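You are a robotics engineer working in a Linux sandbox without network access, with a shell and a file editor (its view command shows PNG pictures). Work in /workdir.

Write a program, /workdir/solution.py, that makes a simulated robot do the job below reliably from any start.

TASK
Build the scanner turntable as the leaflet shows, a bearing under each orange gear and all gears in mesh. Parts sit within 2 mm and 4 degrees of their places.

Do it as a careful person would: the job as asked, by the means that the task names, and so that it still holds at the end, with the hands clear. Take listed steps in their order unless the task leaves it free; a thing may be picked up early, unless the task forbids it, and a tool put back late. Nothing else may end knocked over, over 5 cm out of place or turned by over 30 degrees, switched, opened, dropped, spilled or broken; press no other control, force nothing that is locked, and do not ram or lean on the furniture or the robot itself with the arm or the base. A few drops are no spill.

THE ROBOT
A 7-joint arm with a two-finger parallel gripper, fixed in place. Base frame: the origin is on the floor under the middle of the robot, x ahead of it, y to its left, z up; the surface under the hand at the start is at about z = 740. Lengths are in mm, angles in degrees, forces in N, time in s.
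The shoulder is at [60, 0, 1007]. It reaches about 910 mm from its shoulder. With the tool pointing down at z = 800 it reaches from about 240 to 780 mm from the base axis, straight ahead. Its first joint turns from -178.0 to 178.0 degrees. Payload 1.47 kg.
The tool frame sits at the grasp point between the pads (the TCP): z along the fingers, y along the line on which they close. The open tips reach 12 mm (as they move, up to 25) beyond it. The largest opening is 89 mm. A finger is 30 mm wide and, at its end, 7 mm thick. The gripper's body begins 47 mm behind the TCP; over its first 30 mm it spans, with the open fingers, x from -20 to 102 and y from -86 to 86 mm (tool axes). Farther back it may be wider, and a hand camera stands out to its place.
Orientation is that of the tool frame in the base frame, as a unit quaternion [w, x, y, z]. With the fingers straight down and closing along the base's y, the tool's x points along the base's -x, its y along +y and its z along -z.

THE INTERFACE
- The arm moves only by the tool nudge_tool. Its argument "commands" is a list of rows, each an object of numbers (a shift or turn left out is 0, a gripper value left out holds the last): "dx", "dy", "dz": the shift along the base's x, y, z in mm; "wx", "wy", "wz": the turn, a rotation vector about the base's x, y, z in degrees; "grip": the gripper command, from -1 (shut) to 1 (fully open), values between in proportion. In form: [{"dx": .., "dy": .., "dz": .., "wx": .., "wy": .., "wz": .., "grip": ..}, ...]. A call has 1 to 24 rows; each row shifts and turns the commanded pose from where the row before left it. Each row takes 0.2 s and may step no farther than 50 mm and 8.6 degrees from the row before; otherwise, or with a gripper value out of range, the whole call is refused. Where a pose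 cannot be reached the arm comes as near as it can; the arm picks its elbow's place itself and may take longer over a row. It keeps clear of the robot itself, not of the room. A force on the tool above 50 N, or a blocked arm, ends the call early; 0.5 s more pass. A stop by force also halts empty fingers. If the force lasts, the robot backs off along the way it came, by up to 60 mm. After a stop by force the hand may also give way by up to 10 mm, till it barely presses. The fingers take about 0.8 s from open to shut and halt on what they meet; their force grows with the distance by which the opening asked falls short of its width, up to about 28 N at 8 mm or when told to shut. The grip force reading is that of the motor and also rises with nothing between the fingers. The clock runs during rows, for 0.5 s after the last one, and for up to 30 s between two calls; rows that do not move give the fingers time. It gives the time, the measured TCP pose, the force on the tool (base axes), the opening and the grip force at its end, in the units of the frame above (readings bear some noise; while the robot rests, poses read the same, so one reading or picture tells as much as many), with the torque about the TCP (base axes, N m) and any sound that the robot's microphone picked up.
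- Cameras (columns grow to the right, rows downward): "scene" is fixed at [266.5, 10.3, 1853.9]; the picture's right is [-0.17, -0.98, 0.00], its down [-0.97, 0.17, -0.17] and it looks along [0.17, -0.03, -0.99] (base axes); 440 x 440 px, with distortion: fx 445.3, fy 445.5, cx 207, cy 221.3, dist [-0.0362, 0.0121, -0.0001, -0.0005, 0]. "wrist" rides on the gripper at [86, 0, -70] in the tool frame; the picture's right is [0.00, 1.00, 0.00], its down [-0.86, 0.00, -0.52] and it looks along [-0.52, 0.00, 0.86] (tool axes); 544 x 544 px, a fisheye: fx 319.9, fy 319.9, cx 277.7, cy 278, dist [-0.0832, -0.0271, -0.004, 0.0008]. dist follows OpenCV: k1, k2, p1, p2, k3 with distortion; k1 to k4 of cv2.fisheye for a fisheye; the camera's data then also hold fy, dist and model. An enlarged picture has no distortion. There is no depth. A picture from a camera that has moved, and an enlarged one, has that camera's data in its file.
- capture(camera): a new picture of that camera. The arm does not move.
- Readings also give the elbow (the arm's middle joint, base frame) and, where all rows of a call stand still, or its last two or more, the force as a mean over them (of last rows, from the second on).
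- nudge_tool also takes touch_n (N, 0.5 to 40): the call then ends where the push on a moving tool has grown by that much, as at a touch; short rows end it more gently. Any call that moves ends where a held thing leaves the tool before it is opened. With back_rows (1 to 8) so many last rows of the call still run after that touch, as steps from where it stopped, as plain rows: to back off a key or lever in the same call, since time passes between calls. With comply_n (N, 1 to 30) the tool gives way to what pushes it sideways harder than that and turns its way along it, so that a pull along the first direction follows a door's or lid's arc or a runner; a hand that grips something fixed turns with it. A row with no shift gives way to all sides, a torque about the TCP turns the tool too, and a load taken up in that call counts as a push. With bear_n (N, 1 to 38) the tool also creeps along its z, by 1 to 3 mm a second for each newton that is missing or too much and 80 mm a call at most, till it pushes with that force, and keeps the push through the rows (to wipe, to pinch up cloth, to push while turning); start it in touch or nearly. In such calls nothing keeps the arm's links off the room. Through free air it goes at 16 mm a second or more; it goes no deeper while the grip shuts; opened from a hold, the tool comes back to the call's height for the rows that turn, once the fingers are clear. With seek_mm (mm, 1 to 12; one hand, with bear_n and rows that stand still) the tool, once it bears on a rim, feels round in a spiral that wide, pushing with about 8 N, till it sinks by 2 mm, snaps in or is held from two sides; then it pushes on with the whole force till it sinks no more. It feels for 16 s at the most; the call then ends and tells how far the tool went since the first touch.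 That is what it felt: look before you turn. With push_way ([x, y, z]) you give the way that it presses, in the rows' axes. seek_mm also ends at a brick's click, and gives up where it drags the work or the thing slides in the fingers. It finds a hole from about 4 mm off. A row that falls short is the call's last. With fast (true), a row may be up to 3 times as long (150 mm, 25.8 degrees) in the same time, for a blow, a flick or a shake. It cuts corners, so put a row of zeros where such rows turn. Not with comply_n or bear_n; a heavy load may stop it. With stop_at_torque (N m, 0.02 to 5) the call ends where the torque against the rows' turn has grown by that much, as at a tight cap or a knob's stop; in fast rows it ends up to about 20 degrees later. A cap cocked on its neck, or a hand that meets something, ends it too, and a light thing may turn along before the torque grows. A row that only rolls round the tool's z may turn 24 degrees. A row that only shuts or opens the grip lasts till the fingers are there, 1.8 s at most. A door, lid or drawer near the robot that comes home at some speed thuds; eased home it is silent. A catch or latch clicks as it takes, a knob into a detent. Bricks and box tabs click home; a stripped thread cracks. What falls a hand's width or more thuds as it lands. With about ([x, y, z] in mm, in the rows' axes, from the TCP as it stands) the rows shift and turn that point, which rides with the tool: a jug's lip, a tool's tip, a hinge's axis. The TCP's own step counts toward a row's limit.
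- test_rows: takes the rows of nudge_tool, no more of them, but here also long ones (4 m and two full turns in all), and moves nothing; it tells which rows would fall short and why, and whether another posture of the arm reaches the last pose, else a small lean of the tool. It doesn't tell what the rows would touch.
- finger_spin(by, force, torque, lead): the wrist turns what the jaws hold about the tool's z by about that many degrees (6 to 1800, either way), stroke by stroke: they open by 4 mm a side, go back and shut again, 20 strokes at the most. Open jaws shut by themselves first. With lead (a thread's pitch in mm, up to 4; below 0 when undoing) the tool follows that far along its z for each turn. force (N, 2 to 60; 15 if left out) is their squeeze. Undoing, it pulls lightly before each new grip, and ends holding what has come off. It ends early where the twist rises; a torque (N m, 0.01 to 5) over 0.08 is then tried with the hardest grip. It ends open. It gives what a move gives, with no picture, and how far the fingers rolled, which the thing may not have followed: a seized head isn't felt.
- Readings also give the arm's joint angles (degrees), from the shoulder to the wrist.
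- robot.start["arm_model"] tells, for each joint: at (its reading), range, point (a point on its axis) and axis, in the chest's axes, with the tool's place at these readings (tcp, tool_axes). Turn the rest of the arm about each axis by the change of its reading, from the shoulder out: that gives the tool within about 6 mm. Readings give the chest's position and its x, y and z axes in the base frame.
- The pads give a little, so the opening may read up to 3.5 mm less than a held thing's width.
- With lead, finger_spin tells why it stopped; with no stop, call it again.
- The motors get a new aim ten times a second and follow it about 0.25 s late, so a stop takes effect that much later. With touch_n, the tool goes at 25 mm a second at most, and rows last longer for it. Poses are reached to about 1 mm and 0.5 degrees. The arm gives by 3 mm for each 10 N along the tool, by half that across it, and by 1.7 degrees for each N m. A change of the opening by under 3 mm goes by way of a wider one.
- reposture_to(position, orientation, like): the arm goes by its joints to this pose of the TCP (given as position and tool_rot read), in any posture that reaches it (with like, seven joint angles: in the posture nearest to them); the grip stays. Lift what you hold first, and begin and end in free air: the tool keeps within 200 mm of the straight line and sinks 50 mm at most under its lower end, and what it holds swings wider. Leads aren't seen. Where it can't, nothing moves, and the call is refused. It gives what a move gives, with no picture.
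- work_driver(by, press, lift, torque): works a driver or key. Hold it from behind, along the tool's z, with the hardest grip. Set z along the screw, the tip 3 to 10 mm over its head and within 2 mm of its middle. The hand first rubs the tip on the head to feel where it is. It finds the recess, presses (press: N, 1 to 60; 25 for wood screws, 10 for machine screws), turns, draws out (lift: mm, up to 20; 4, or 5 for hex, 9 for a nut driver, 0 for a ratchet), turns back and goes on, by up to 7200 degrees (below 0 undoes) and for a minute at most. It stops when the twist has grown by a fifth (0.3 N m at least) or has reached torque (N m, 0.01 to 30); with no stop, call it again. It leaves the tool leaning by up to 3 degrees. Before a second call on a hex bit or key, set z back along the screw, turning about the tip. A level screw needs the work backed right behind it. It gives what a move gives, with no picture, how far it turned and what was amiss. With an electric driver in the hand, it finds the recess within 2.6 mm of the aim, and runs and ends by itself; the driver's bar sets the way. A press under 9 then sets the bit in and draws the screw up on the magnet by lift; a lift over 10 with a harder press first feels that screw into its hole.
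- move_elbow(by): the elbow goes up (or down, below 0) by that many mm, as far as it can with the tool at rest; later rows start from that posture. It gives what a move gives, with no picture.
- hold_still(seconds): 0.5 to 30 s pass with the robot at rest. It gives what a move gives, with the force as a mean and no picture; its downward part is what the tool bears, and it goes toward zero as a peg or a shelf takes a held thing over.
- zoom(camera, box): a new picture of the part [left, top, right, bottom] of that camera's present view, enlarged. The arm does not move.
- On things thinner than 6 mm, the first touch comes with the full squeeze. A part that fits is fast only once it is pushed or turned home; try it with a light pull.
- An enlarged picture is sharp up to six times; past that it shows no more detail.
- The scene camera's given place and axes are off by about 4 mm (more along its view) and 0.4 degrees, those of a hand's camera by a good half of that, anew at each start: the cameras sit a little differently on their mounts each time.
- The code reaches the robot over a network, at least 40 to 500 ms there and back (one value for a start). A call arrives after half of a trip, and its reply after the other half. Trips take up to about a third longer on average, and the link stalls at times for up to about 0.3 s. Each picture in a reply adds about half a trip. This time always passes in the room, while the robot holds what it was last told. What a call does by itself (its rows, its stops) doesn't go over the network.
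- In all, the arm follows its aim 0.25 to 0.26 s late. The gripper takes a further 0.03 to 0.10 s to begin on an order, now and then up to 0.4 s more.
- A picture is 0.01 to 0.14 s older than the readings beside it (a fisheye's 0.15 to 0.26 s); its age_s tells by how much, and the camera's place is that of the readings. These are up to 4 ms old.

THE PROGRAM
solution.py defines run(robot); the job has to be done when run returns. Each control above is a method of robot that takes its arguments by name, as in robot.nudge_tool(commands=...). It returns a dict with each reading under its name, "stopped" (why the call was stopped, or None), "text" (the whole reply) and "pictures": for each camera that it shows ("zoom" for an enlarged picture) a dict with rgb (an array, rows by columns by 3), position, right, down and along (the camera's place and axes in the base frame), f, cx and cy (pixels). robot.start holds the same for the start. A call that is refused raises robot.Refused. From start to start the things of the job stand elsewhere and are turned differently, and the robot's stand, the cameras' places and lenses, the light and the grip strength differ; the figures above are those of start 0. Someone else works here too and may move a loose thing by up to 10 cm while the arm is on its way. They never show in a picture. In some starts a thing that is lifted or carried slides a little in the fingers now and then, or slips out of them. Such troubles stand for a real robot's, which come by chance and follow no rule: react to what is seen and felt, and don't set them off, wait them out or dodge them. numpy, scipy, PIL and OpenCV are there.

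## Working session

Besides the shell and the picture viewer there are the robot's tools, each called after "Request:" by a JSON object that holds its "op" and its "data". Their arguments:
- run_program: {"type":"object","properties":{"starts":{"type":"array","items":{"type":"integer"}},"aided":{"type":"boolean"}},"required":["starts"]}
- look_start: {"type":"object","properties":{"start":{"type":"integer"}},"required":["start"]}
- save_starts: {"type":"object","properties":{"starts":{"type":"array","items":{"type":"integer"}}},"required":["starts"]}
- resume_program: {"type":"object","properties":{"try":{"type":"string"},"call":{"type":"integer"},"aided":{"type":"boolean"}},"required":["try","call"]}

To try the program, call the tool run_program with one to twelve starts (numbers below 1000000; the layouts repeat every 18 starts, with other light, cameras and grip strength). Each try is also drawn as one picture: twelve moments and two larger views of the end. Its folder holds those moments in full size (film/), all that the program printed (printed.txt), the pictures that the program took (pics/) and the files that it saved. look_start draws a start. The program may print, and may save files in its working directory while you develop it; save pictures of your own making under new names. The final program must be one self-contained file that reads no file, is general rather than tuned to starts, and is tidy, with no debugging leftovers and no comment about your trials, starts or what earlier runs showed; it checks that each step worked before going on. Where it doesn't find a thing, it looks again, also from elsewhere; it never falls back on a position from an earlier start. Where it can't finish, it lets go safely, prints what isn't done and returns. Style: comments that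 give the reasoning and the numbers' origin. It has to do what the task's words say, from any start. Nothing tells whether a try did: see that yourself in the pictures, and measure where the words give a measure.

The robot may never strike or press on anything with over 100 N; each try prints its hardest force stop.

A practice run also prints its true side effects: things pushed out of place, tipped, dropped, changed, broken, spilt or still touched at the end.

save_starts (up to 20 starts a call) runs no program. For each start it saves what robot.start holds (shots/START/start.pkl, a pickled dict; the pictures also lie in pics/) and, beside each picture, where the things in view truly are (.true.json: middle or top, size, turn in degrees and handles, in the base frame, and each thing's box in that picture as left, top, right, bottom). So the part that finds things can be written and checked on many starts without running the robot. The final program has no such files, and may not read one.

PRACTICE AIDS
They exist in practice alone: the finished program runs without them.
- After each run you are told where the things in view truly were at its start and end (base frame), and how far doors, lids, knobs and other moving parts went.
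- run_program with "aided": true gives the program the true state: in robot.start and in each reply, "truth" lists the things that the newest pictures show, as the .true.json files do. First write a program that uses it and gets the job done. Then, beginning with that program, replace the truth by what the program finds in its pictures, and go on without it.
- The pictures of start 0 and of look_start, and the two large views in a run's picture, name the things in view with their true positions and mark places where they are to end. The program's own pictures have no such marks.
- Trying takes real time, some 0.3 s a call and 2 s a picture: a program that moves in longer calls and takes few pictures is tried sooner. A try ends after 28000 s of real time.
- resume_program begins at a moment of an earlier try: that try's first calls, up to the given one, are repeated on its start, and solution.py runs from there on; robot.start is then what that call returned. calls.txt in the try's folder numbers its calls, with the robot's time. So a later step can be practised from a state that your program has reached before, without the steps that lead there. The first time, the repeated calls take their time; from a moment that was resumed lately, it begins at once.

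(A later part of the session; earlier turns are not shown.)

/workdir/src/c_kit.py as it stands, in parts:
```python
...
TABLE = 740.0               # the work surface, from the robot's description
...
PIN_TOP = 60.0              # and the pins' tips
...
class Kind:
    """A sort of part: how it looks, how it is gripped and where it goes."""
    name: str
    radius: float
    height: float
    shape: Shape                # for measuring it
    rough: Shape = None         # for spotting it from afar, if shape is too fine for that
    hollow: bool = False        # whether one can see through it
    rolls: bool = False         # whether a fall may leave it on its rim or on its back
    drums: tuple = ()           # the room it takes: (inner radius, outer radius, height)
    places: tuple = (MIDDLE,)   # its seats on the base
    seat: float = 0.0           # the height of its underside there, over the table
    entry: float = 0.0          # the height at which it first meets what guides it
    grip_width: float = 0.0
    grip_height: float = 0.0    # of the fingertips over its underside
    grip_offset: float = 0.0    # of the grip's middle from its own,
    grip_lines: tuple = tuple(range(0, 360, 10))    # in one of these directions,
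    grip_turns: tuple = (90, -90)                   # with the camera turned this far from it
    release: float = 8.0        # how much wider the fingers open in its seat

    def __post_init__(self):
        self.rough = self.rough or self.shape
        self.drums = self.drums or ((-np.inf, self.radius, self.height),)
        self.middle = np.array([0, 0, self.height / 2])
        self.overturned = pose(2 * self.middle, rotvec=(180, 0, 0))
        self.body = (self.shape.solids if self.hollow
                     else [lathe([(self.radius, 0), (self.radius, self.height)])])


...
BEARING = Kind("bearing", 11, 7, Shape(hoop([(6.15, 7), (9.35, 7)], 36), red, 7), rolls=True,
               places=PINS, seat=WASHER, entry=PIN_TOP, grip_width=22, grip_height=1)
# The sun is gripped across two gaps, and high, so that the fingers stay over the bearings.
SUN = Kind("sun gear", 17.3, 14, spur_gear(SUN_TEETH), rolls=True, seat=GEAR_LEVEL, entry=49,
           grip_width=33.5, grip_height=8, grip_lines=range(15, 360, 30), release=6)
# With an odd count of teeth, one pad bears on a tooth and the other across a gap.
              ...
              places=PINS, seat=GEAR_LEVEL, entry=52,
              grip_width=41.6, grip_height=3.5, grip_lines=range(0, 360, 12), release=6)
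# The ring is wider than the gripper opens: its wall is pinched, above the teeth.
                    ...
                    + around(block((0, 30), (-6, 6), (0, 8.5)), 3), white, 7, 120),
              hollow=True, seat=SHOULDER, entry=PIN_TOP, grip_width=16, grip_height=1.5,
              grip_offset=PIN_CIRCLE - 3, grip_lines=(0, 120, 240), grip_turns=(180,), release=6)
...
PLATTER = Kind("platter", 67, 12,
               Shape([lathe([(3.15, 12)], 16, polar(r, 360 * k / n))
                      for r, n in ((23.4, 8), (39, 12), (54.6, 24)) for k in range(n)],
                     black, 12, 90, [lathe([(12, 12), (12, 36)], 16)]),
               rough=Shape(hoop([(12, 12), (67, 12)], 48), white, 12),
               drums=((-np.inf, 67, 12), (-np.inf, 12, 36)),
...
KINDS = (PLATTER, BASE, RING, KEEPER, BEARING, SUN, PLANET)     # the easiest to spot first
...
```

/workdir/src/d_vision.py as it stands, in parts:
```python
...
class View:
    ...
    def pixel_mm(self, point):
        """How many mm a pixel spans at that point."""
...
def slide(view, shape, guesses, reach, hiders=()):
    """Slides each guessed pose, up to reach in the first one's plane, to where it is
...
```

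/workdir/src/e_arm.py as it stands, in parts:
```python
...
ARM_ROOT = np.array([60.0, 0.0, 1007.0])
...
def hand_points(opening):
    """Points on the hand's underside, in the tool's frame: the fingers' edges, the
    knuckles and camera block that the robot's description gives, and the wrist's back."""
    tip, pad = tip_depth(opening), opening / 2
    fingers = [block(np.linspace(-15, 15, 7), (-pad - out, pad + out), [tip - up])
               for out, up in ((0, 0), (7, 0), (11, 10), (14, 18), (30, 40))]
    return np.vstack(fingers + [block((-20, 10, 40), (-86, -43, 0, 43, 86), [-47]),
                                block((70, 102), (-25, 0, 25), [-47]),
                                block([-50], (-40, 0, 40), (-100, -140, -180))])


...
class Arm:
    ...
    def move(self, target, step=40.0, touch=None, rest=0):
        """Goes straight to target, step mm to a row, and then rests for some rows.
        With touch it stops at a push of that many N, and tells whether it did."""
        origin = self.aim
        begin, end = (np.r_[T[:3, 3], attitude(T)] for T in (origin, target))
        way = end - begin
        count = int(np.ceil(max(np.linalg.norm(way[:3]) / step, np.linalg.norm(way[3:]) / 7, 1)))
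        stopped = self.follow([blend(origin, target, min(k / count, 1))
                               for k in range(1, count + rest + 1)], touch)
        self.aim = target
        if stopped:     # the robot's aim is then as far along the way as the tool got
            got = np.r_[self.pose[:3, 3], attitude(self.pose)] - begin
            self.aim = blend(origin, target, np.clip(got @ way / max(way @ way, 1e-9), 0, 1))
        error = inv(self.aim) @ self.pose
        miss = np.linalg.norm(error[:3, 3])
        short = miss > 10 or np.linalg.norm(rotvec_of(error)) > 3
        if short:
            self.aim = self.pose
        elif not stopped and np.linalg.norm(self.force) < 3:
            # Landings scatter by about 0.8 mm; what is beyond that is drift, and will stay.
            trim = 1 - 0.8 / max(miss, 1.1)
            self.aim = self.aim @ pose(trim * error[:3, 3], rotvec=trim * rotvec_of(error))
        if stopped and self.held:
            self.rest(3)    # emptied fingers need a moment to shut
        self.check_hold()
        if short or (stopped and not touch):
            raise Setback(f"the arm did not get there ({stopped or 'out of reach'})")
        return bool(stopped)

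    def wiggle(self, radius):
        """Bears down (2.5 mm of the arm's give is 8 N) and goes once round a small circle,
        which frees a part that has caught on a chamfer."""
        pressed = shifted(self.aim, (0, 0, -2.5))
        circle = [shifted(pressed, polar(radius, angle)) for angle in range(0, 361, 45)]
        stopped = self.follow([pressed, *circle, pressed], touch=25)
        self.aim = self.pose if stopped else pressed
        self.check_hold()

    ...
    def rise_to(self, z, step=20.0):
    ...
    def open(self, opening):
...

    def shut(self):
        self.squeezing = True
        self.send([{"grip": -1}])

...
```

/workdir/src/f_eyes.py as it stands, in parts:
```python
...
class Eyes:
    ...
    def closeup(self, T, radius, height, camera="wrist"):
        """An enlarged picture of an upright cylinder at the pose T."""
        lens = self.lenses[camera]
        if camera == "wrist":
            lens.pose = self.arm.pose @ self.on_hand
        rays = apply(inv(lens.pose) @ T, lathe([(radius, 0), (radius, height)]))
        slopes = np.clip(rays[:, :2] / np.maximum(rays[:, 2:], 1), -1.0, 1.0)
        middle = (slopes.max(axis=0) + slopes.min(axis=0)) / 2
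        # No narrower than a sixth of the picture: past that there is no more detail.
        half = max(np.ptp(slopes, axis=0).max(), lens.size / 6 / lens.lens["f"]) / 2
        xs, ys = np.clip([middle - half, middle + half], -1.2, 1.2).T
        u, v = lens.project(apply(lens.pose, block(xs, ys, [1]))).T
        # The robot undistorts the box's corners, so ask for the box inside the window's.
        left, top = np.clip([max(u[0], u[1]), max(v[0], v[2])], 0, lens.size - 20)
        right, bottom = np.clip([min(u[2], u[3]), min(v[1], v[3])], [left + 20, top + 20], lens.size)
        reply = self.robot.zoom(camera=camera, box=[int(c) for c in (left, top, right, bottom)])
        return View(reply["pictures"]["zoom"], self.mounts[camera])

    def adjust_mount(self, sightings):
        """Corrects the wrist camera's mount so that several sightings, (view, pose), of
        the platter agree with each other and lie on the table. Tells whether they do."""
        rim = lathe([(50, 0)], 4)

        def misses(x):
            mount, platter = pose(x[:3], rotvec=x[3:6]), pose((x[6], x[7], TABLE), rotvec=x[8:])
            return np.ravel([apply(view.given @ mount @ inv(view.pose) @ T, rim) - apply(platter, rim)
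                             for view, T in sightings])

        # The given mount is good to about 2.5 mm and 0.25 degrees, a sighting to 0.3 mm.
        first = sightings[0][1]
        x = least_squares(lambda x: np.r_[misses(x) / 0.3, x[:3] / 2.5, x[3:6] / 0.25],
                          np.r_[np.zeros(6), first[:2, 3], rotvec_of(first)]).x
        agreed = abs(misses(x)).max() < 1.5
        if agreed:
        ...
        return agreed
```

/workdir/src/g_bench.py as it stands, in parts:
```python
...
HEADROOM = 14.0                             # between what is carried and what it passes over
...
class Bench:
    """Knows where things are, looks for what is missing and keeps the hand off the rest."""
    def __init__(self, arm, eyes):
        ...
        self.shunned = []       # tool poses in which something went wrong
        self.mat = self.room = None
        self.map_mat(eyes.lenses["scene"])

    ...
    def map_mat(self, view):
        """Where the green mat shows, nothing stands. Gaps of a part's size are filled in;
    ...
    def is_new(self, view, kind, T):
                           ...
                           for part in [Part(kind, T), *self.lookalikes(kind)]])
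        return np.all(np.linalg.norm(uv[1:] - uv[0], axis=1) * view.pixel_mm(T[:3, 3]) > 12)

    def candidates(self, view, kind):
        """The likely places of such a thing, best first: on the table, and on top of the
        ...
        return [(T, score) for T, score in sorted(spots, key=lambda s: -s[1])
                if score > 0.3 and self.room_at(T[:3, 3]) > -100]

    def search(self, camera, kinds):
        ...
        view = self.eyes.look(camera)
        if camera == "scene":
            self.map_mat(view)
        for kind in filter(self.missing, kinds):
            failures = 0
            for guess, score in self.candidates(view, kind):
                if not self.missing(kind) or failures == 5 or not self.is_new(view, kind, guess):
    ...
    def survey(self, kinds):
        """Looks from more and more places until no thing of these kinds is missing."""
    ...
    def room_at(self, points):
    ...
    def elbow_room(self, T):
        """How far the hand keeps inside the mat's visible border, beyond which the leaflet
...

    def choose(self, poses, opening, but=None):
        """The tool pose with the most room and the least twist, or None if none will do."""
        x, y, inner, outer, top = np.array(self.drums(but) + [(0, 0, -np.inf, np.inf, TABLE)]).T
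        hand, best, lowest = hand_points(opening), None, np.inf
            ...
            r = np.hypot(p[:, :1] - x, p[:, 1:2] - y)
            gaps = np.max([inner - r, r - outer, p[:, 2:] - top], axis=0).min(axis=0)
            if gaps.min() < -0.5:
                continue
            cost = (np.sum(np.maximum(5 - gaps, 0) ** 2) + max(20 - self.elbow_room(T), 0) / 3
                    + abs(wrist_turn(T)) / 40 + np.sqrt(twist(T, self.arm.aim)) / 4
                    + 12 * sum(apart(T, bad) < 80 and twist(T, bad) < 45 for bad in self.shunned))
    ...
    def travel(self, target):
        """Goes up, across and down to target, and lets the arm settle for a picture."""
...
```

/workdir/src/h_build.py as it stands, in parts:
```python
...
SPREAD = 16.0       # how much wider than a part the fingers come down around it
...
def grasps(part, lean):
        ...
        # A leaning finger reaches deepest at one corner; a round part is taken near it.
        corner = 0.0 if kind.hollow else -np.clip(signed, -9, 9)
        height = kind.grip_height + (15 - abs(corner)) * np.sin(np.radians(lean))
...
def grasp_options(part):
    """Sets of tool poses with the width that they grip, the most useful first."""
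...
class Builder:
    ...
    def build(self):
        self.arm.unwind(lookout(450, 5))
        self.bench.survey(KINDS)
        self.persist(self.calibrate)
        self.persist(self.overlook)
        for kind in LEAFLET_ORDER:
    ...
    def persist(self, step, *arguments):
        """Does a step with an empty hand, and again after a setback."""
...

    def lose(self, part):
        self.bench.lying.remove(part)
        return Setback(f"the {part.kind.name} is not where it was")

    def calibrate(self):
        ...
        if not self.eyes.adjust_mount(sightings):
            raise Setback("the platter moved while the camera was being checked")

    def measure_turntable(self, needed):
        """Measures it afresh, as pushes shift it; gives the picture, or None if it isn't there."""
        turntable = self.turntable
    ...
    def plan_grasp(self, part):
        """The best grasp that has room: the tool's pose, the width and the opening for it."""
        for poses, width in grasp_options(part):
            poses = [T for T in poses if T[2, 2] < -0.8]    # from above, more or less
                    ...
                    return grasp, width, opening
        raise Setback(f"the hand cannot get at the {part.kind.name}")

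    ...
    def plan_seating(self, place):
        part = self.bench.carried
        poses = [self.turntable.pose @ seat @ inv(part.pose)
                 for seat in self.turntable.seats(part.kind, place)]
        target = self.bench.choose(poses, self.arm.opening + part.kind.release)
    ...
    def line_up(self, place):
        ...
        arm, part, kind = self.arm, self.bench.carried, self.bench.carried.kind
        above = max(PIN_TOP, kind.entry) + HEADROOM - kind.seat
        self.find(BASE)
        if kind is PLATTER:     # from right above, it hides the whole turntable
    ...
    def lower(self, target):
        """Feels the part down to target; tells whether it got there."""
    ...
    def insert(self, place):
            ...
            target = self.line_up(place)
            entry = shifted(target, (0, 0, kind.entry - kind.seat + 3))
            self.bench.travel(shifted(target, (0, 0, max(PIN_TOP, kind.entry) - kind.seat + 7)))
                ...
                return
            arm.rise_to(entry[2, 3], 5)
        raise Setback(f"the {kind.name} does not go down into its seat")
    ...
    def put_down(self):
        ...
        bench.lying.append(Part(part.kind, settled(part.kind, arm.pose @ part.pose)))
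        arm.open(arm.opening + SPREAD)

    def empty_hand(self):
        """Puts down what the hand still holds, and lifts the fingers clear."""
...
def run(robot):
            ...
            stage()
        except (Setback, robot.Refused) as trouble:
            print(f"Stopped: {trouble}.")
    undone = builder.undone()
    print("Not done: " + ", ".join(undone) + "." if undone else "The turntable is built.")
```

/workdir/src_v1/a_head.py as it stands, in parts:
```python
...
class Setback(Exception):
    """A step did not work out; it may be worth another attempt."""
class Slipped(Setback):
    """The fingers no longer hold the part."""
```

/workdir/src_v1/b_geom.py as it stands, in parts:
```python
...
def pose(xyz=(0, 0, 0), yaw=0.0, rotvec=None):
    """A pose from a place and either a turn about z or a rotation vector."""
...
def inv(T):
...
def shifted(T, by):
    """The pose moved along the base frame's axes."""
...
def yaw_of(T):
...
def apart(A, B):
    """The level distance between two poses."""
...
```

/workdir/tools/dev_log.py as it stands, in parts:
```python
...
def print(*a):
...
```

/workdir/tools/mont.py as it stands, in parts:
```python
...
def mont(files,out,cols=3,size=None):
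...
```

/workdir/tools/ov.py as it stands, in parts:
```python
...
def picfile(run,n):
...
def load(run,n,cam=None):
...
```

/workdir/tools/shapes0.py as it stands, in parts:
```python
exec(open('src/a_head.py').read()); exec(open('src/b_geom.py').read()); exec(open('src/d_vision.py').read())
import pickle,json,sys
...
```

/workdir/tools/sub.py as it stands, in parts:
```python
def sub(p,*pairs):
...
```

```bash
cd /workdir && cat tools/build.sh tools/dev_log.py tools/dev_inject.py tools/lg.sh tools/ev.sh tools/sub.py tools/ov.py; ls runs | tail -30; ls tools
```

```text
#!/bin/bash
cd /workdir; cat src/[a-h]_*.py > solution.py
for f in "$@"; do cat $f >> solution.py; done
python3 -m py_compile solution.py


# ======================= DEV HOOKS =======================
import pickle as _pk, time as _tm, traceback as _tb
_LOG=open('log.txt','w'); _N=[0]; _FITS=[]; _T=[0.0]
def _log(*a):
    _LOG.write(f'[{_N[0]:3d} {_T[0]:5.0f}] '+' '.join(str(x) for x in a)+'\n'); _LOG.flush()
def _p(T): return 'None' if T is None else f'({T[0,3]:.2f},{T[1,3]:.2f},{T[2,3]:.2f}) y{yaw_of(T):.1f} t{tilt_of(T):.1f}'
def _sn(s):
    for k in KINDS:
        if k.shape is s: return k.name
    return s.tone.__name__
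_print=print
def print(*a):
    _log('PRINT',*a)
    if not str(a[0]).endswith('in its place.'): _print(*a)
_fit0=fit
def fit(view,shape,start,slack,hiders=(),*a,**k):
    T,sh=_fit0(view,shape,start,slack,hiders,*a,**k); shapes=[shape]
    _log('   fit',view.lens.get('n'),'+'.join(_sn(s) for s in shapes),'F' if slack is FREE else 'L',_p(T),f'{sh:.2f}',f'#{len(_FITS)}')
    _FITS.append(dict(n=view.lens.get('n'),cam=view.pose,shapes=[(None if _sn(s)!=s.tone.__name__ else [np.float32(x) for x in s.solids],_sn(s),s.face,s.period,[np.float32(x) for x in s.screens]) for s in shapes],start=start,T=T,slack=slack,hiders=[np.float32(x) for x in hiders],share=sh))
    return T,sh
def _wrap(cls,name,show=lambda r:''):
    f=getattr(cls,name)
    def g(self,*a,**k):
        _log('>',name,*[getattr(x,'name',None) or getattr(getattr(x,'kind',None),'name','') or (x if isinstance(x,str) else '') for x in a])
        r=f(self,*a,**k)
        s=show(r)
        if s: _log('<',name,s)
        return r
    setattr(cls,name,g)
for _n in ('calibrate','overlook','pick','insert','inspect','put_down'):
    if hasattr(Builder,_n): _wrap(Builder,_n)
_wrap(Arm,'wiggle'); _wrap(Builder,'line_up',_p); _wrap(Turntable,'measure',_p); _wrap(Bench,'search'); _wrap(Bench,'walk_round'); _wrap(Builder,'plan_grasp',lambda r:_p(r[0])+f' w{r[1]} o{r[2]}'); _wrap(Bench,'examine',_p)
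_am=Eyes.adjust_mount
def _adj(self,s):
    r=_am(self,s); m=self.mounts['wrist']; _log('mount',r,m[:3,3].round(2),rotvec_of(m).round(2))
    for v,T in s: _log('    ',_p(v.given@m@inv(v.pose)@T))
    return r
Eyes.adjust_mount=_adj
class _R:
    def __init__(s,r): s._r=r; s.start=r.start; s.Refused=r.Refused
    def __getattr__(s,n):
        f=getattr(s._r,n)
        def g(**k):
            _N[0]+=1
            try: r=f(**k)
            except s._r.Refused as e: _log('REFUSED',n,e); raise
            for p in (r.get('pictures') or {}).values(): p['n']=_N[0]
            if 't' in r: _T[0]=r['t']
            if 'position' in r:
                c=k.get('commands',[])
                extra={a:b for a,b in r.items() if 'sound' in a or 'hear' in a}
                _log('  ',n[:5],len(c),{a:b for a,b in k.items() if a not in('commands','position','orientation','like')} or '',r['position'],'F',r['ft_force'],'M',r['moment'],'w',r['width'],'j7',r['joint angles'][6],r['stopped'] or '',extra or '')
            if r.get('truth') and n=='zoom':
                for t in r['truth']: _log('      truth',t['name'],t['centre'],t['yaw'],t['tilt'])
            return r
        return g
_run0=run
def run(robot):
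    t=_tm.process_time()
    try: _run0(_R(robot))
    except Exception: _log(_tb.format_exc()); _print(_tb.format_exc()[-900:])
    finally:
        _pk.dump(_FITS,open('fits.pkl','wb')); _print('calls',_N[0],'t',_T[0],'cpu',round(_tm.process_time()-t))


# ======================= DEV: injected drops =======================
_rng=[None]; _dropped=set()
_ins=Builder.insert
def _insert(self,place):
    arm,bench=self.arm,self.bench; kind=bench.carried.kind
    if _rng[0] is None: _rng[0]=np.random.default_rng(int(arm.robot.start['position'][0]*10)+SEED)
    rng=_rng[0]; key=(kind.name,tuple(place))
    if key not in _dropped:
        _dropped.add(key)
        if rng.random()<P_DROP:
            T=shifted(self.plan_seating(place),(0,0,max(PIN_TOP,kind.entry)+HEADROOM-kind.seat))
            back=0 if rng.random()<0.4 else rng.uniform(0,70)
            T=shifted(T,polar(back,bearing_of((arm.pose-T)[:2,3]))+polar(rng.uniform(0,4),rng.uniform(0,360)))
            bench.travel(T); arm.open(arm.opening+12); arm.rest(3)
            _log('INJECT',kind.name,round(back)); _print('* drop',kind.name,round(back))
            raise Slipped('test')
    return _ins(self,place)
Builder.insert=_insert
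_pr2=print
def print(*a):
    if 'test' in str(a[0]) or 'not in its seat' in str(a[0]): _log('PRINT',*a)
    else: _pr2(*a)
SEED=0; P_DROP=0.7
#!/bin/bash
# lg.sh run from to [pattern]
grep -v truth runs/$1/log.txt | awk -v a=$2 -v b=$3 '{n=substr($0,2,4)+0; if(n>=a&&n<=b)print}' | grep -E "${4:-.}" | sed -E "s/ M \[[^]]*\]//; s/: the force on the tool changed.*//; s/ +/ /g; s/\{'touch_n': ([0-9.]+)\}/t\1/" | cut -c1-170
#!/bin/bash
# ev.sh run pattern before after [regex]: the log around the first event
n=$(grep "$2" runs/$1/log.txt | head -1 | cut -c2-4); bash tools/lg.sh $1 $((n-$3)) $((n+$4)) "${5:-nudge|PRINT|< |> (pick|insert|wiggle|search)}"
def sub(p,*pairs):
    p='/workdir/src/'+p if '/' not in p else p
    s=open(p).read()
    for a,b in pairs:
        if isinstance(a,tuple):
            i=s.index(a[0]); j=s.index(a[1],i); s=s[:i]+b+s[j:]
        else:
            assert s.count(a)==1,(p,a,s.count(a)); s=s.replace(a,b)
    open(p,'w').write(s)
import sys,pickle,json,cv2,numpy as np
sys.path.insert(0,'/workdir'); sys.path.insert(0,'/workdir/tools')
import glob
exec(''.join(open(f).read() for f in sorted(glob.glob('/workdir/src/[a-h]_*.py'))))
from mont import mont
TONES={f.__name__:f for f in (red,warm,blue,white,black,not_green)}
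def picfile(run,n):
    calls=[int(l.split()[0]) for l in open(f'/workdir/runs/{run}/calls.txt') if l.split()[3] in('zoom','capture')]
    files=sorted((f for f in glob.glob(f'/workdir/runs/{run}/pics/*.png') if '/000_' not in f),key=lambda f:int(f.split('/')[-1].split('_')[0]))
    return files[calls.index(n)]
def load(run,n,cam=None):
    f=picfile(run,n)
    p=json.load(open(f[:-3]+'json')); p['rgb']=cv2.imread(f)[...,::-1].copy()
    v=View(p)
    if cam is not None: v.pose=cam
    return v
def fits(run): return pickle.load(open(f'/workdir/runs/{run}/fits.pkl','rb'))
def shapes_of(r):
    out=[]
    for sol,name,face,period,scr in r['shapes']:
        out.append([k for k in KINDS if k.name==name][0].shape if sol is None else Shape([np.float64(s) for s in sol],TONES[name],face,period,[np.float64(s) for s in scr]))
    return out
def draw(v,shapes,T,hiders=(),S=2):
    im=cv2.resize(v.lens['rgb'][...,::-1],None,fx=S,fy=S,interpolation=cv2.INTER_CUBIC)
    for s in shapes:
        p,n,l=outline(v,s,T,v.mask([*hiders,*(apply(T,x) for x in s.screens)]))
        if len(p):
            for u in (v.project(apply(T,p))+.5)*S-.5: cv2.circle(im,(int(round(u[0])),int(round(u[1]))),1,(255,255,0),-1)
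    return im
if __name__=='__main__':
    run=sys.argv[1]; F=fits(run); ims=[]
    for i in sys.argv[4:]:
        r=F[int(i)]; v=load(run,r['n'],r['cam']); im=draw(v,shapes_of(r),r['T'],r['hiders'])
        cv2.putText(im,f"#{i} n{r['n']} {r['share']:.2f}",(5,30),0,1,(0,255,255),2); ims.append(im)
    mont(ims,'/workdir/view/m.png',int(sys.argv[2]),int(sys.argv[3]))
013_start0
014_start0
014_start15
014_start16
014_start3
015_start0
015_start1
015_start15
015_start16
015_start2
015_start4
016_start4
017_start4
018_start4
019_start10
019_start15
019_start16
019_start5
019_start6
019_start7
019_start8
019_start9
020_start0
020_start2
020_start5
020_start7
021_start11
021_start12
021_start13
021_start14
base_lib.py
build.sh
cal_gear.py
dev_drop.py
dev_inject.py
dev_ins.py
dev_k.py
dev_log.py
dev_survey.py
drops.py
ev.sh
lay.py
lg.sh
m1.py
m2.py
m3.py
m4.py
m5.py
mont.py
ov.py
refit.py
shapes0.py
sub.py
t_spot.py
t_tumble.py
```

View /workdir/start0/pics/000_scene.png

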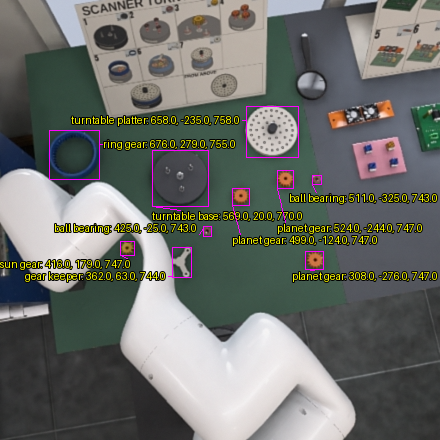

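```bash
cd /workdir && grep -n "PRINT\|INJECT" runs/021_start11/log.txt | head -30; grep nudge runs/021_start11/log.txt | awk -F'F ' '{print substr($1,1,12), $2}' | sed -E 's/ M.*w/ w/' | awk -F'[][,]' '{if ($6+0 < -2) print}' | head -12; grep nudge runs/019_start5/log.txt | sed -E 's/.* F \[([^]]*)\].*/\1/' | awk -F, '{print $3+0}' | sort -n | head -5
```

```text
459:[ 47    69] INJECT bearing 0
460:[ 47    69] PRINT Looking where it fell: test.
489:[ 50    72] PRINT The bearing is in its place.
514:[ 54    78] PRINT Trying again: the bearing is not where it was.
642:[ 77   123] PRINT The bearing is in its place.
701:[ 90   142] INJECT bearing 0
702:[ 90   142] PRINT Looking where it fell: test.
760:[ 95   149] PRINT Trying again: the bearing is not in its seat.
930:[117   180] PRINT The bearing is in its place.
982:[129   199] PRINT Looking where it fell: the part slipped out of the fingers.
1042:[135   206] PRINT Trying again: the sun gear is not in its seat.
1095:[146   222] PRINT Looking where it fell: the part slipped out of the fingers.
1155:[152   230] PRINT Trying again: the sun gear is not in its seat.
1203:[161   246] PRINT Trying again: the sun gear cannot be seated as it is held.
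1715:[221   355] PRINT Trying again: no base is to be seen.
2096:[249   406] PRINT Trying again: no base is to be seen.
2477:[277   458] PRINT Trying again: no base is to be seen.
2858:[305   514] PRINT Trying again: no base is to be seen.
3315:[336   572] PRINT Trying again: no base is to be seen.
3764:[367   630] PRINT Trying again: no base is to be seen.
3862:[381   645] PRINT Trying again: the hand met something beside the sun gear.
3894:[388   655] PRINT Stopped: the hand met something beside the sun gear.
3897:[390   658] PRINT Not done: sun gear, planet gear, planet gear, planet gear, ring gear, keeper, platter.
[190   299]  [0.4, 0.6, -7.1] w 39.2 j7 -90.0  
[191   301]  [-0.4, 0.7, -6.5] w 39.2 j7 -96.7  
[194   307]  [0.1, -0.9, -7.3] w 39.2 j7 0.9  
[201   320]  [0.3, -0.7, -6.5] w 39.2 j7 5.6  
[208   330]  [-0.6, -0.5, -5.7] w 39.2 j7 8.8  
[211   337]  [-0.5, -0.8, -7.2] w 39.2 j7 3.0  
[215   346]  [-0.4, 0.0, -6.3] w 39.2 j7 -12.6  
[220   355]  [0.0, 0.0, -6.5] w 39.2 j7 -6.2  
[223   359]  [0.0, -0.5, -6.5] w 39.2 j7 1.0  
[230   372]  [0.4, -0.2, -6.2] w 39.2 j7 6.1  
[237   383]  [-0.1, 0.2, -5.2] w 39.2 j7 9.3  
[240   390]  [0.1, 0.6, -7.1] w 39.2 j7 3.2  
-1.6
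-1.4
-1.2
-1.2
-1.1
```

```bash
cd /workdir && cp -r src src_v2 && cat > /tmp/p.py <<'EOF'
import sys; sys.path.insert(0,'/workdir/tools')
from sub import sub
sub('c_kit.py',
 ('''    grip_height: float = 0.0    # of the fingertips over its underside
''','''    grip_height: float = 1.0    # of the fingertips over its underside
    grip_corner: float = 0.0    # how far it sits from the pads' middle, towards the camera
'''),
 ('''    release: float = 8.0        # how much wider the fingers open in its seat
''','''    release: float = 8.0        # how much wider the fingers open in its seat
    glide: float = 0.0          # the last of the way, which it slides down by itself
'''),
 ('entry=PIN_TOP, grip_width=22, grip_height=1)','entry=PIN_TOP, grip_width=22)'),
 ('''# The sun is gripped across two gaps, and high, so that the fingers stay over the bearings.
''','''# The sun is gripped across two gaps, and off centre, so that the fingers pass the pins. They
# stop over the bearings, with the sun half way down its shaft.
'''),
 ('grip_width=33.5, grip_height=8, grip_lines=range(15, 360, 30), release=6)','grip_width=33.5, grip_corner=7, grip_lines=range(15, 360, 30), release=6, glide=6.5)'),
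 ('grip_width=41.6, grip_height=3.5, ','grip_width=41.6, '),
 ('grip_width=16, grip_height=1.5,','grip_width=16,'),
)
sub('e_arm.py',
 ('((0, 0), (7, 0), (11, 10)','((0, 0), (3.5, 0), (7, 0), (11, 10)'),
 ('max(way @ way, 1e-9), 0, 1))','max(way @ way, 1e-9), -1, 1))'),
 ('''    def wiggle(self, radius):''','''    def centre_on(self, target):
        """Corrects what a move has left of a sideways miss."""
        for _ in range(3):
            if apart(self.pose, target) > 0.8:
                self.move(target)

    def wiggle(self, radius):'''),
 ('''    def shut(self):''','''    def let_go(self, wider):
        """Opens by that much and draws the fingers out. If their backs have wedged, the
        weight of what comes along shows it; that is set back and another opening tried."""
        low, width = self.aim, self.opening
        for opening in (width + wider, width + wider / 3, width + 2 * wider):
            self.open(opening)
            self.move(shifted(low, (0, 0, 12)), 4, rest=3)
            if self.force[2] > -2:
                return
            self.move(low, 4)
        raise Stuck("the fingers are caught")

    def shut(self):'''),
)
sub('a_head.py',
 ('''    """The fingers no longer hold the part."""
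''','''    """The fingers no longer hold the part."""


class Stuck(Exception):
    """The hand cannot move without dragging the work along."""
'''))
sub('f_eyes.py',
 ('''        if camera == "wrist":
            lens.pose = self.arm.pose @ self.on_hand
''','''        given = self.arm.pose @ self.on_hand if camera == "wrist" else lens.given
        lens.pose = given @ self.mounts[camera]
'''),
 ('''    def adjust_mount(self, sightings):''','''    def align_scene(self, view, platter):
        """Shifts the scene camera, which can be 20 mm off at the table, until it sees the
        platter in its known pose. Tells whether the platter showed."""
        seen, score = slide(view, PLATTER.rough, [platter], 30)[0]
        if score > 0.6:
            view.pose = shifted(view.pose, (platter - seen)[:3, 3])
            self.mounts["scene"] = inv(view.given) @ view.pose
        return score > 0.6

    def adjust_mount(self, sightings):'''))
sub('g_bench.py',
 ('''        self.mat = self.room = None
''','''        self.anchor = None      # the platter's exact pose, until the scene camera is set by it
        self.mat = self.room = None
'''),
 ('''        if camera == "scene":
            self.map_mat(view)
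''','''        if camera == "scene":
            if self.anchor is not None and self.eyes.align_scene(view, self.anchor):
                self.anchor = None
            self.map_mat(view)
'''),
 ('view.pixel_mm(T[:3, 3]) > 12)','view.pixel_mm(T[:3, 3]) > 16)'),
 ('''    def choose(self, poses, opening, but=None):
        """The tool pose with the most room and the least twist, or None if none will do."""
''','''    def choose(self, poses, opening, margin=0.5, but=None):
        """The tool pose with the most room and the least twist, or None if none keeps the
        hand that far from the sides of things."""
'''),
 ('''            gaps = np.max([inner - r, r - outer, p[:, 2:] - top], axis=0).min(axis=0)
            if gaps.min() < -0.5:
                continue
            cost = (np.sum(np.maximum(5 - gaps, 0) ** 2) + max(20 - self.elbow_room(T), 0) / 3
''','''            beside, over = np.maximum(inner - r, r - outer), p[:, 2:] - top
            if np.any((beside < margin) & (over < -1)):     # heights are only known to 1 mm
                continue
            gaps = np.maximum(beside, over + 2).min(axis=0)
            cost = (np.sum(np.maximum(5 - gaps, 0) ** 3) / 2 + max(20 - self.elbow_room(T), 0) / 3
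'''))
sub('h_build.py',
 ('corner = 0.0 if kind.hollow else -np.clip(signed, -9, 9)','corner = -np.copysign(9, signed) if signed and not kind.hollow else kind.grip_corner'),
 ('''        self.bench.survey(KINDS)
        self.persist(self.calibrate)
''','''        self.bench.survey([PLATTER])
        self.persist(self.calibrate)
        self.bench.survey(KINDS)
'''),
 ('''            raise Setback("the platter moved while the camera was being checked")
''','''            raise Setback("the platter moved while the camera was being checked")
        T = view.given @ self.eyes.mounts["wrist"] @ inv(view.pose) @ T
        self.bench.anchor = platter.pose = pose((*T[:2, 3], TABLE), yaw_of(T))
'''),
 (('        for poses, width in grasp_options(part):','        raise Setback(f"the hand cannot get at'),
 '''        for margin in (2.5, 0.5):
            for poses, width in grasp_options(part):
                poses = [T for T in poses if T[2, 2] < -0.8]    # from above, more or less
                for opening in (width + SPREAD, width + 6):
                    grasp = self.bench.choose(poses, opening, margin, but=part)
                    if grasp is not None:
                        return grasp, width, opening
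'''),
 ('''        poses = [self.turntable.pose @ seat @ inv(part.pose)
''','''        poses = [self.turntable.pose @ shifted(seat, (0, 0, part.kind.glide)) @ inv(part.pose)
'''),
 ('''        above = max(PIN_TOP, kind.entry) + HEADROOM - kind.seat
''','''        above = max(PIN_TOP, kind.entry) + HEADROOM - kind.seat - kind.glide
'''),
 (('''            entry = shifted(target, (0, 0, kind.entry''','''            arm.rise_to(entry[2, 3], 5)'''),
 '''            ground = shifted(target, (0, 0, -kind.seat - kind.glide))
            entry = shifted(ground, (0, 0, kind.entry + 3))
            self.bench.travel(shifted(ground, (0, 0, max(PIN_TOP, kind.entry) + 7)))
            if not arm.move(entry, 4, touch=4):
                arm.centre_on(entry)
                if self.lower(target):
                    arm.let_go(kind.release)
                    return
'''),
 ('''        arm.open(arm.opening + SPREAD)

''','''        arm.let_go(SPREAD)

'''),
 ('''        except (Setback, robot.Refused) as trouble:
            print(f"Stopped: {trouble}.")
''','''        except (Setback, Stuck, robot.Refused) as trouble:
            print(f"Stopped: {trouble}.")
            if isinstance(trouble, Stuck):
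                break
'''),
)
EOF
python3 /tmp/p.py && sed -i 's/max(PIN_TOP,kind.entry)+HEADROOM-kind.seat)/max(PIN_TOP,kind.entry)+HEADROOM-kind.seat-kind.glide)/' tools/dev_inject.py && bash tools/build.sh tools/dev_log.py && echo ok
```

```text
ok
```

Request:
{"op": "run_program", "data": {"starts": [9,3,17,16], "aided": true}}

```text
start 9: the program ran to its end; ended at 365 s after 237 calls; force stops 0; side effects: none; picture: runs/022_start9/film.png
truly, at the start (base frame, mm): turntable base middle [594.0, 52.0, 770.0], turned -85.0 degrees; ball bearing middle [480.0, -63.0, 743.0], turned 75.0 degrees; planet gear middle [401.0, -166.0, 747.0], turned 85.0 degrees; ball bearing middle [732.0, 100.0, 743.0], turned 10.0 degrees; planet gear middle [350.0, 22.0, 747.0], turned 68.0 degrees; ball bearing middle [398.0, -59.0, 743.0], turned 77.0 degrees; planet gear middle [494.0, -136.0, 747.0], turned -99.0 degrees; sun gear middle [448.0, 218.0, 747.0], turned -145.0 degrees; ring gear middle [637.0, 325.0, 755.0], turned 23.0 degrees; gear keeper middle [446.0, 35.0, 744.0], turned -109.0 degrees; turntable platter middle [667.0, -119.0, 758.0], turned -93.0 degrees; stepper driver middle [516.0, -369.0, 756.0], turned -93.0 degrees; stepper driver middle [564.0, -370.0, 756.0], turned -86.0 degrees; antistatic pad middle [540.0, -400.0, 742.0], turned -90.0 degrees; stepper driver middle [518.0, -428.0, 756.0], turned -96.0 degrees; stepper driver middle [563.0, -430.0, 756.0], turned -83.0 degrees
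truly, at the end (base frame, mm): turntable base middle [594.0, 52.0, 770.0], turned -85.0 degrees; turntable platter middle [594.0, 53.0, 814.0], turned -76.0 degrees; leaflet middle [872.0, 68.0, 873.0], turned -88.0 degrees; magnifying glass middle [820.0, -270.0, 749.0], turned 176.0 degrees; stepper driver middle [516.0, -369.0, 756.0], turned -93.0 degrees; stepper driver middle [564.0, -370.0, 756.0], turned -86.0 degrees
Trying again: the sun gear is not where it was.
The turntable is built.
calls 237 t 365.3 cpu 16

start 3: the program ran to its end; ended at 379 s after 248 calls; force stops 0; side effects: none; picture: runs/022_start3/film.png
truly, at the start (base frame, mm): turntable base middle [622.0, 71.0, 770.0], turned -97.0 degrees; ball bearing middle [470.0, 154.0, 743.0], turned 135.0 degrees; planet gear middle [565.0, 206.0, 747.0], turned -29.0 degrees; ball bearing middle [505.0, 311.0, 743.0], turned 177.0 degrees; planet gear middle [363.0, -129.0, 747.0], turned -8.0 degrees; ball bearing middle [742.0, 75.0, 743.0], turned 0.0 degrees; planet gear middle [523.0, -230.0, 747.0], turned -83.0 degrees; sun gear middle [351.0, 56.0, 747.0], turned 97.0 degrees; ring gear middle [665.0, 334.0, 755.0], turned -105.0 degrees; gear keeper middle [523.0, 397.0, 744.0], turned 176.0 degrees; turntable platter middle [650.0, -127.0, 758.0], turned 24.0 degrees; leaflet middle [869.0, 60.0, 873.0], turned -89.0 degrees
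truly, at the end (base frame, mm): turntable base middle [622.0, 71.0, 770.0], turned -97.0 degrees; turntable platter middle [623.0, 72.0, 814.0], turned 43.0 degrees; leaflet middle [869.0, 60.0, 873.0], turned -89.0 degrees; magnifying glass middle [820.0, -270.0, 749.0], turned 176.0 degrees
Trying again: the sun gear is not where it was.
The turntable is built.
calls 248 t 379.1 cpu 16

start 17: the program ran to its end; ended at 128 s after 89 calls; force stops 0; side effects: none; picture: runs/022_start17/film.png
truly, at the start (base frame, mm): turntable base middle [491.0, 98.0, 770.0], turned 91.0 degrees; ball bearing middle [391.0, 46.0, 743.0], turned -173.0 degrees; planet gear middle [479.0, -204.0, 747.0], turned 36.0 degrees; ball bearing middle [387.0, 141.0, 743.0], turned 47.0 degrees; planet gear middle [494.0, -32.0, 747.0], turned 72.0 degrees; ball bearing middle [690.0, 3.0, 743.0], turned 103.0 degrees; planet gear middle [457.0, -107.0, 747.0], turned -161.0 degrees; sun gear middle [612.0, 87.0, 747.0], turned 91.0 degrees; ring gear middle [582.0, 264.0, 755.0], turned -177.0 degrees; gear keeper middle [421.0, 312.0, 744.0], turned 15.0 degrees; turntable platter middle [663.0, -125.0, 758.0], turned 25.0 degrees; stepper driver middle [516.0, -369.0, 756.0], turned -93.0 degrees; stepper driver middle [564.0, -370.0, 756.0], turned -86.0 degrees; stepper driver middle [518.0, -428.0, 756.0], turned -96.0 degrees; antistatic pad middle [540.0, -400.0, 742.0], turned -90.0 degrees; stepper driver middle [563.0, -430.0, 756.0], turned -83.0 degrees
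truly, at the end (base frame, mm): turntable base middle [491.0, 98.0, 770.0], turned 91.0 degrees; ball bearing middle [458.0, 97.0, 779.0], turned -168.0 degrees; planet gear middle [479.0, -204.0, 747.0], turned 36.0 degrees; ball bearing middle [509.0, 69.0, 779.0], turned 43.0 degrees; planet gear middle [494.0, -32.0, 747.0], turned 72.0 degrees; ball bearing middle [508.0, 127.0, 779.0], turned -39.0 degrees; planet gear middle [457.0, -107.0, 747.0], turned -161.0 degrees; sun gear middle [612.0, 87.0, 747.0], turned 91.0 degrees; ring gear middle [582.0, 264.0, 755.0], turned -177.0 degrees; gear keeper middle [421.0, 312.0, 744.0], turned 15.0 degrees; turntable platter middle [663.0, -125.0, 758.0], turned 25.0 degrees; leaflet middle [865.0, 58.0, 873.0], turned -90.0 degrees
Trying again: the hand cannot get at the sun gear.
Trying again: the hand cannot get at the sun gear.
Trying again: the hand cannot get at the sun gear.
Trying again: the hand cannot get at the sun gear.
Trying again: the hand cannot get at the sun gear.
Stopped: the hand cannot get at the sun gear.
Not done: sun gear, planet gear, planet gear, planet gear, ring gear, keeper, platter.
calls 89 t 127.8 cpu 8

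start 16: the program ran to its end; ended at 350 s after 248 calls; force stops 0; side effects: none; picture: runs/022_start16/film.png
truly, at the start (base frame, mm): turntable base middle [663.0, 94.0, 770.0], turned -88.0 degrees; ball bearing middle [801.0, 275.0, 743.0], turned 10.0 degrees; planet gear middle [536.0, 136.0, 747.0], turned 170.0 degrees; ball bearing middle [476.0, 69.0, 743.0], turned -63.0 degrees; planet gear middle [537.0, -29.0, 747.0], turned 115.0 degrees; ball bearing middle [571.0, 205.0, 743.0], turned -132.0 degrees; planet gear middle [558.0, -190.0, 747.0], turned -28.0 degrees; sun gear middle [471.0, 166.0, 747.0], turned 57.0 degrees; ring gear middle [640.0, 444.0, 755.0], turned 175.0 degrees; gear keeper middle [707.0, 254.0, 744.0], turned 12.0 degrees; turntable platter middle [690.0, -106.0, 758.0], turned 6.0 degrees
truly, at the end (base frame, mm): turntable base middle [664.0, 94.0, 770.0], turned -88.0 degrees; turntable platter middle [664.0, 95.0, 814.0], turned -68.0 degrees; leaflet middle [974.0, 115.0, 873.0], turned -91.0 degrees; stepper driver middle [616.0, -319.0, 756.0], turned -93.0 degrees; stepper driver middle [664.0, -320.0, 756.0], turned -86.0 degrees
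The turntable is built.
calls 248 t 350.4 cpu 16
```

```bash
cd /workdir && bash tools/lg.sh 022_start17 0 40 "< exam|> exam|> search|mount"; echo; bash tools/ev.sh 022_start9 "not where it was" 4 2 "."; bash tools/ev.sh 022_start3 "not where it was" 4 2 "."; grep "truth sun" runs/022_start9/log.txt | head -5;  grep "truth sun" runs/022_start3/log.txt | head -5
```

```text
[ 2 7] > search scene 
[ 3 7] > examine platter scene
[ 4 7] < examine (661.32,-125.33,740.00) y25.1 t0.0
[ 13 26] mount True [ 0.33 -0.68 -4.59] [-0.07 -0.02 -0.01]
[ 14 32] > search scene 
[ 15 32] > examine base scene
[ 16 32] < examine (490.46,96.76,740.00) y-178.6 t0.0
[ 16 32] > examine ring gear scene
[ 17 32] < examine (581.26,262.64,740.00) y2.6 t0.0
[ 17 32] > examine keeper scene
[ 18 32] < examine (422.29,302.31,740.00) y-15.2 t0.0
[ 18 32] > examine bearing scene
[ 19 32] < examine (386.74,139.69,740.00) y-0.0 t0.0
[ 19 32] > examine bearing scene
[ 20 32] < examine (390.43,45.76,740.00) y-0.1 t0.0
[ 20 32] > examine bearing scene
[ 21 32] < examine None
[ 21 32] > examine bearing scene
[ 22 32] < examine (688.26,2.33,740.00) y0.2 t0.0
[ 22 32] > examine sun gear scene
[ 23 32] < examine (1027.99,12.50,740.00) y5.9 t0.0
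[ 23 32] > examine planet gear scene
[ 24 32] < examine (492.80,-32.86,740.00) y0.2 t0.0
[ 24 32] > examine planet gear scene
[ 25 32] < examine (457.05,-106.75,740.00) y6.8 t0.0
[ 25 32] > examine planet gear scene
[ 26 32] < examine (478.01,-203.88,740.00) y-11.9 t0.0
[ 31 45] > examine bearing 
[ 32 45] < examine (390.88,47.34,740.00) y-0.2 t0.0

[ 89 142] > measure 
[ 89 142] fit 89 bearing L (580.46,22.60,775.50) y-115.0 t0.0 0.98 #65
[ 89 142] fit 89 bearing L (628.56,55.97,775.50) y-115.1 t0.0 1.00 #66
[ 89 142] fit 89 bearing L (575.69,81.11,775.50) y-115.1 t0.0 1.00 #67
[ 89 142] fit 89 white L (594.73,53.21,776.00) y-115.5 t0.0 1.00 #68
[ 89 142] < measure (594.86,53.22,740.00) y-115.3 t0.0
[ 89 142] fit 89 bearing F (575.66,81.17,775.34) y-115.1 t0.3 1.00 #69
[ 89 142] fit 89 bearing L (575.69,81.11,775.50) y-115.2 t0.0 1.00 #70
[ 89 142] PRINT The bearing is in its place.
[ 89 142] > pick sun gear
[ 89 142] > plan_grasp sun gear
[ 89 142] < plan_grasp (442.74,213.22,765.65) y50.1 t0.0 w33.5 o49.5
[ 90 144] nudge 1 [540.8, 25.6, 883.5] F [0.5, -1.0, 0.5] w 49.6 j7 -16.2 
[ 91 146] nudge 8 [443.3, 213.2, 836.3] F [0.3, 0.0, 0.2] w 49.6 j7 -11.4 
[ 92 148] nudge 4 [441.3, 214.7, 798.9] F [-0.7, -0.6, -0.3] w 49.6 j7 -5.3 
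[ 92 148] > examine sun gear 
[ 93 148] fit 93 sun gear F (424.32,237.33,740.60) y-0.8 t0.5 0.01 #71
[ 93 148] < examine None
[ 93 148] PRINT Trying again: the sun gear is not where it was.
[ 94 150] nudge 7 [441.9, 213.3, 865.6] F [0.4, 0.2, 0.5] w 49.6 j7 -17.7 
[ 94 150] > search wrist 
[ 95 150] > examine sun gear wrist
[ 93 146] > measure 
[ 93 146] fit 93 bearing L (601.18,44.44,775.50) y-126.9 t0.0 1.00 #74
[ 93 146] fit 93 bearing L (655.11,67.80,775.50) y-126.7 t0.0 1.00 #75
[ 93 146] fit 93 bearing L (608.47,102.67,775.50) y-126.3 t0.0 1.00 #76
[ 93 146] fit 93 white L (621.71,71.48,776.00) y-126.8 t0.0 1.00 #77
[ 93 146] < measure (621.62,71.60,740.00) y-126.8 t0.0
[ 93 146] fit 93 bearing F (608.38,102.79,775.05) y-126.4 t0.1 1.00 #78
[ 93 146] fit 93 bearing L (608.47,102.67,775.50) y-126.3 t0.0 1.00 #79
[ 93 146] PRINT The bearing is in its place.
[ 93 146] > pick sun gear
[ 93 146] > plan_grasp sun gear
[ 93 146] < plan_grasp (344.07,57.63,765.65) y-8.0 t0.0 w33.5 o49.5
[ 94 148] nudge 1 [569.7, 100.4, 883.0] F [-0.6, 0.8, 0.0] w 49.6 j7 46.8 
[ 95 150] nudge 8 [345.1, 56.7, 837.4] F [0.5, -0.7, -0.1] w 49.6 j7 8.0 
[ 96 151] nudge 4 [342.3, 57.2, 798.7] F [-0.3, -0.4, -0.3] w 49.6 j7 9.4 
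[ 96 151] > examine sun gear 
[ 97 151] fit 97 sun gear F (333.28,34.00,740.00) y7.0 t0.0 0.00 #80
[ 97 151] < examine None
[ 97 151] PRINT Trying again: the sun gear is not where it was.
[ 98 154] nudge 7 [343.9, 57.8, 865.6] F [-0.4, -0.3, 0.4] w 50.1 j7 8.1 
[ 98 154] > search wrist 
[ 99 154] > examine sun gear wrist
[  4     8]       truth sun gear [448.0, 218.0, 747.0] -145.0 0
[  6    13]       truth sun gear [448.0, 218.0, 747.0] -145.0 0
[ 10    20]       truth sun gear [448.0, 218.0, 747.0] -145.0 0
[ 12    25]       truth sun gear [448.0, 218.0, 747.0] -145.0 0
[ 14    29]       truth sun gear [448.0, 218.0, 747.0] -145.0 0
[  4     8]       truth sun gear [351.0, 56.0, 747.0] 97.0 0
[  6    13]       truth sun gear [351.0, 56.0, 747.0] 97.0 0
[ 10    21]       truth sun gear [351.0, 56.0, 747.0] 97.0 0
[ 12    25]       truth sun gear [351.0, 56.0, 747.0] 97.0 0
[ 14    29]       truth sun gear [351.0, 56.0, 747.0] 97.0 0
```

```bash
cd /workdir && grep "truth sun" runs/022_start9/log.txt | awk '{$1="";$2="";$3="";print}' | uniq | head -3;  grep "truth sun" runs/022_start3/log.txt | awk '{$1="";$2="";$3="";print}' | uniq | head -3; grep "fit 23" runs/022_start17/log.txt; python3 - <<'EOF'
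import sys; sys.path.insert(0,'/workdir/tools')
from ov import *
ims=[cv2.imread(picfile('022_start17',n)) for n in (15,23)]
mont(ims,'/workdir/view/m.png',2,600)
EOF
```

```text
   truth sun gear [448.0, 218.0, 747.0] -145.0 0
   truth sun gear [416.0, 266.0, 747.0] -120.0 0
   sun gear [595.0, 55.0, 821.0] -160.0 0
   truth sun gear [351.0, 56.0, 747.0] 97.0 0
   truth sun gear [351.0, -34.0, 747.0] 109.0 0
   sun gear [351.0, -34.0, 747.0] 109.0 0
[ 23    32]    fit 23 sun gear F (1027.99,12.50,738.46) y5.9 t11.6 0.62 #21
```

View /workdir/view/m.png

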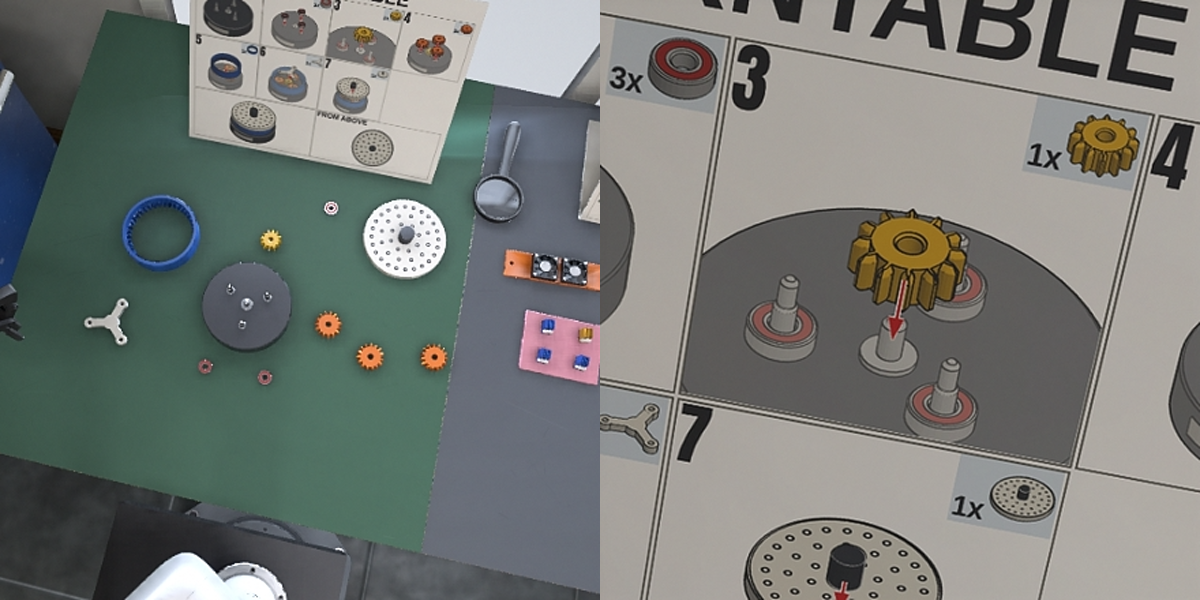

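```bash
cd /workdir && python3 - <<'EOF'
import json,glob,numpy as np
for s in sorted(glob.glob('shots/*'),key=lambda s:int(s.split('/')[1])):
    T=[]
    for f in glob.glob(s+'/**/*.true.json',recursive=True):
        d=json.load(open(f)); T+=d if isinstance(d,list) else d.get('things',[])
    L=[t for t in T if t['name']=='leaflet']
    P=[t for t in T if any(k in t['name'] for k in ('gear','bearing','turntable'))]
    key='centre' if 'centre' in P[0] else 'middle'
    print(s,[np.round(l[key]).tolist() for l in L][:1], 'max r',round(max(np.hypot(t[key][0]-60,t[key][1]) for t in P)),'max x',max(t[key][0] for t in P))
EOF
```

```text
shots/0 [] max r 676 max x 676.0
shots/1 [] max r 664 max x 697.0
shots/2 [] max r 708 max x 762.0
shots/3 [[869.0, 60.0, 873.0]] max r 691 max x 742.0
shots/4 [] max r 714 max x 772.0
shots/5 [] max r 667 max x 712.0
shots/6 [] max r 671 max x 723.0
shots/7 [] max r 694 max x 725.0
shots/8 [] max r 727 max x 730.0
shots/9 [] max r 679 max x 732.0
shots/10 [] max r 719 max x 776.0
shots/11 [] max r 682 max x 741.0
shots/12 [] max r 731 max x 710.0
shots/13 [] max r 667 max x 724.0
shots/14 [] max r 691 max x 694.0
shots/15 [] max r 655 max x 700.0
shots/16 [] max r 790 max x 801.0
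shots/17 [] max r 630 max x 690.0
```

```bash
cd /workdir && cat > /tmp/p.py <<'EOF'
import sys; sys.path.insert(0,'/workdir/tools')
from sub import sub
sub('g_bench.py',
 ('''    def candidates(self, view, kind):''','''    def plausible(self, T):
        """A part may have rolled off the mat's side. What shows behind the mat, at the end
        of the arm's reach, are the leaflet's drawings."""
        distance = apart(T, pose(ARM_ROOT))
        return distance < 850 and self.room_at(T[:3, 3]) > (-100 if distance < 740 else 0)

    def candidates(self, view, kind):'''),
 ('if score > 0.3 and self.room_at(T[:3, 3]) > -100]','if score > 0.3 and self.plausible(T)]'))
sub('h_build.py',
 ('''    def lose(self, part):
        self.bench.lying.remove(part)
        return Setback(f"the {part.kind.name} is not where it was")
''','''    def lose(self, part, trouble="is not where it was"):
        """Forgets where a thing lies, so that it is looked for afresh."""
        self.bench.lying.remove(part)
        return Setback(f"the {part.kind.name} {trouble}")
'''),
 ('''raise Setback(f"the hand cannot get at the {part.kind.name}")''','''raise self.lose(part, "lies where the hand cannot get at it")'''))
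EOF
python3 /tmp/p.py && python3 - <<'EOF'
import sys; sys.path.insert(0,'/workdir/tools')
from ov import *
ims=[]
for run in ('022_start17','022_start16','022_start3','022_start9'):
    b=Bench.__new__(Bench); b.mat=None
    for n in (3,15):
        try: b.map_mat(load(run,n))
        except Exception as e: print(e)
    im=np.dstack([b.mat*120,(b.room>0)*120+b.mat*100,(b.room>-100)*100]).astype(np.uint8)
    ims.append(im)
mont(ims,'/workdir/view/m.png',4,300)
EOF
bash tools/build.sh tools/dev_log.py tools/dev_inject.py
```

```text
15 is not in list
15 is not in list
15 is not in list
```

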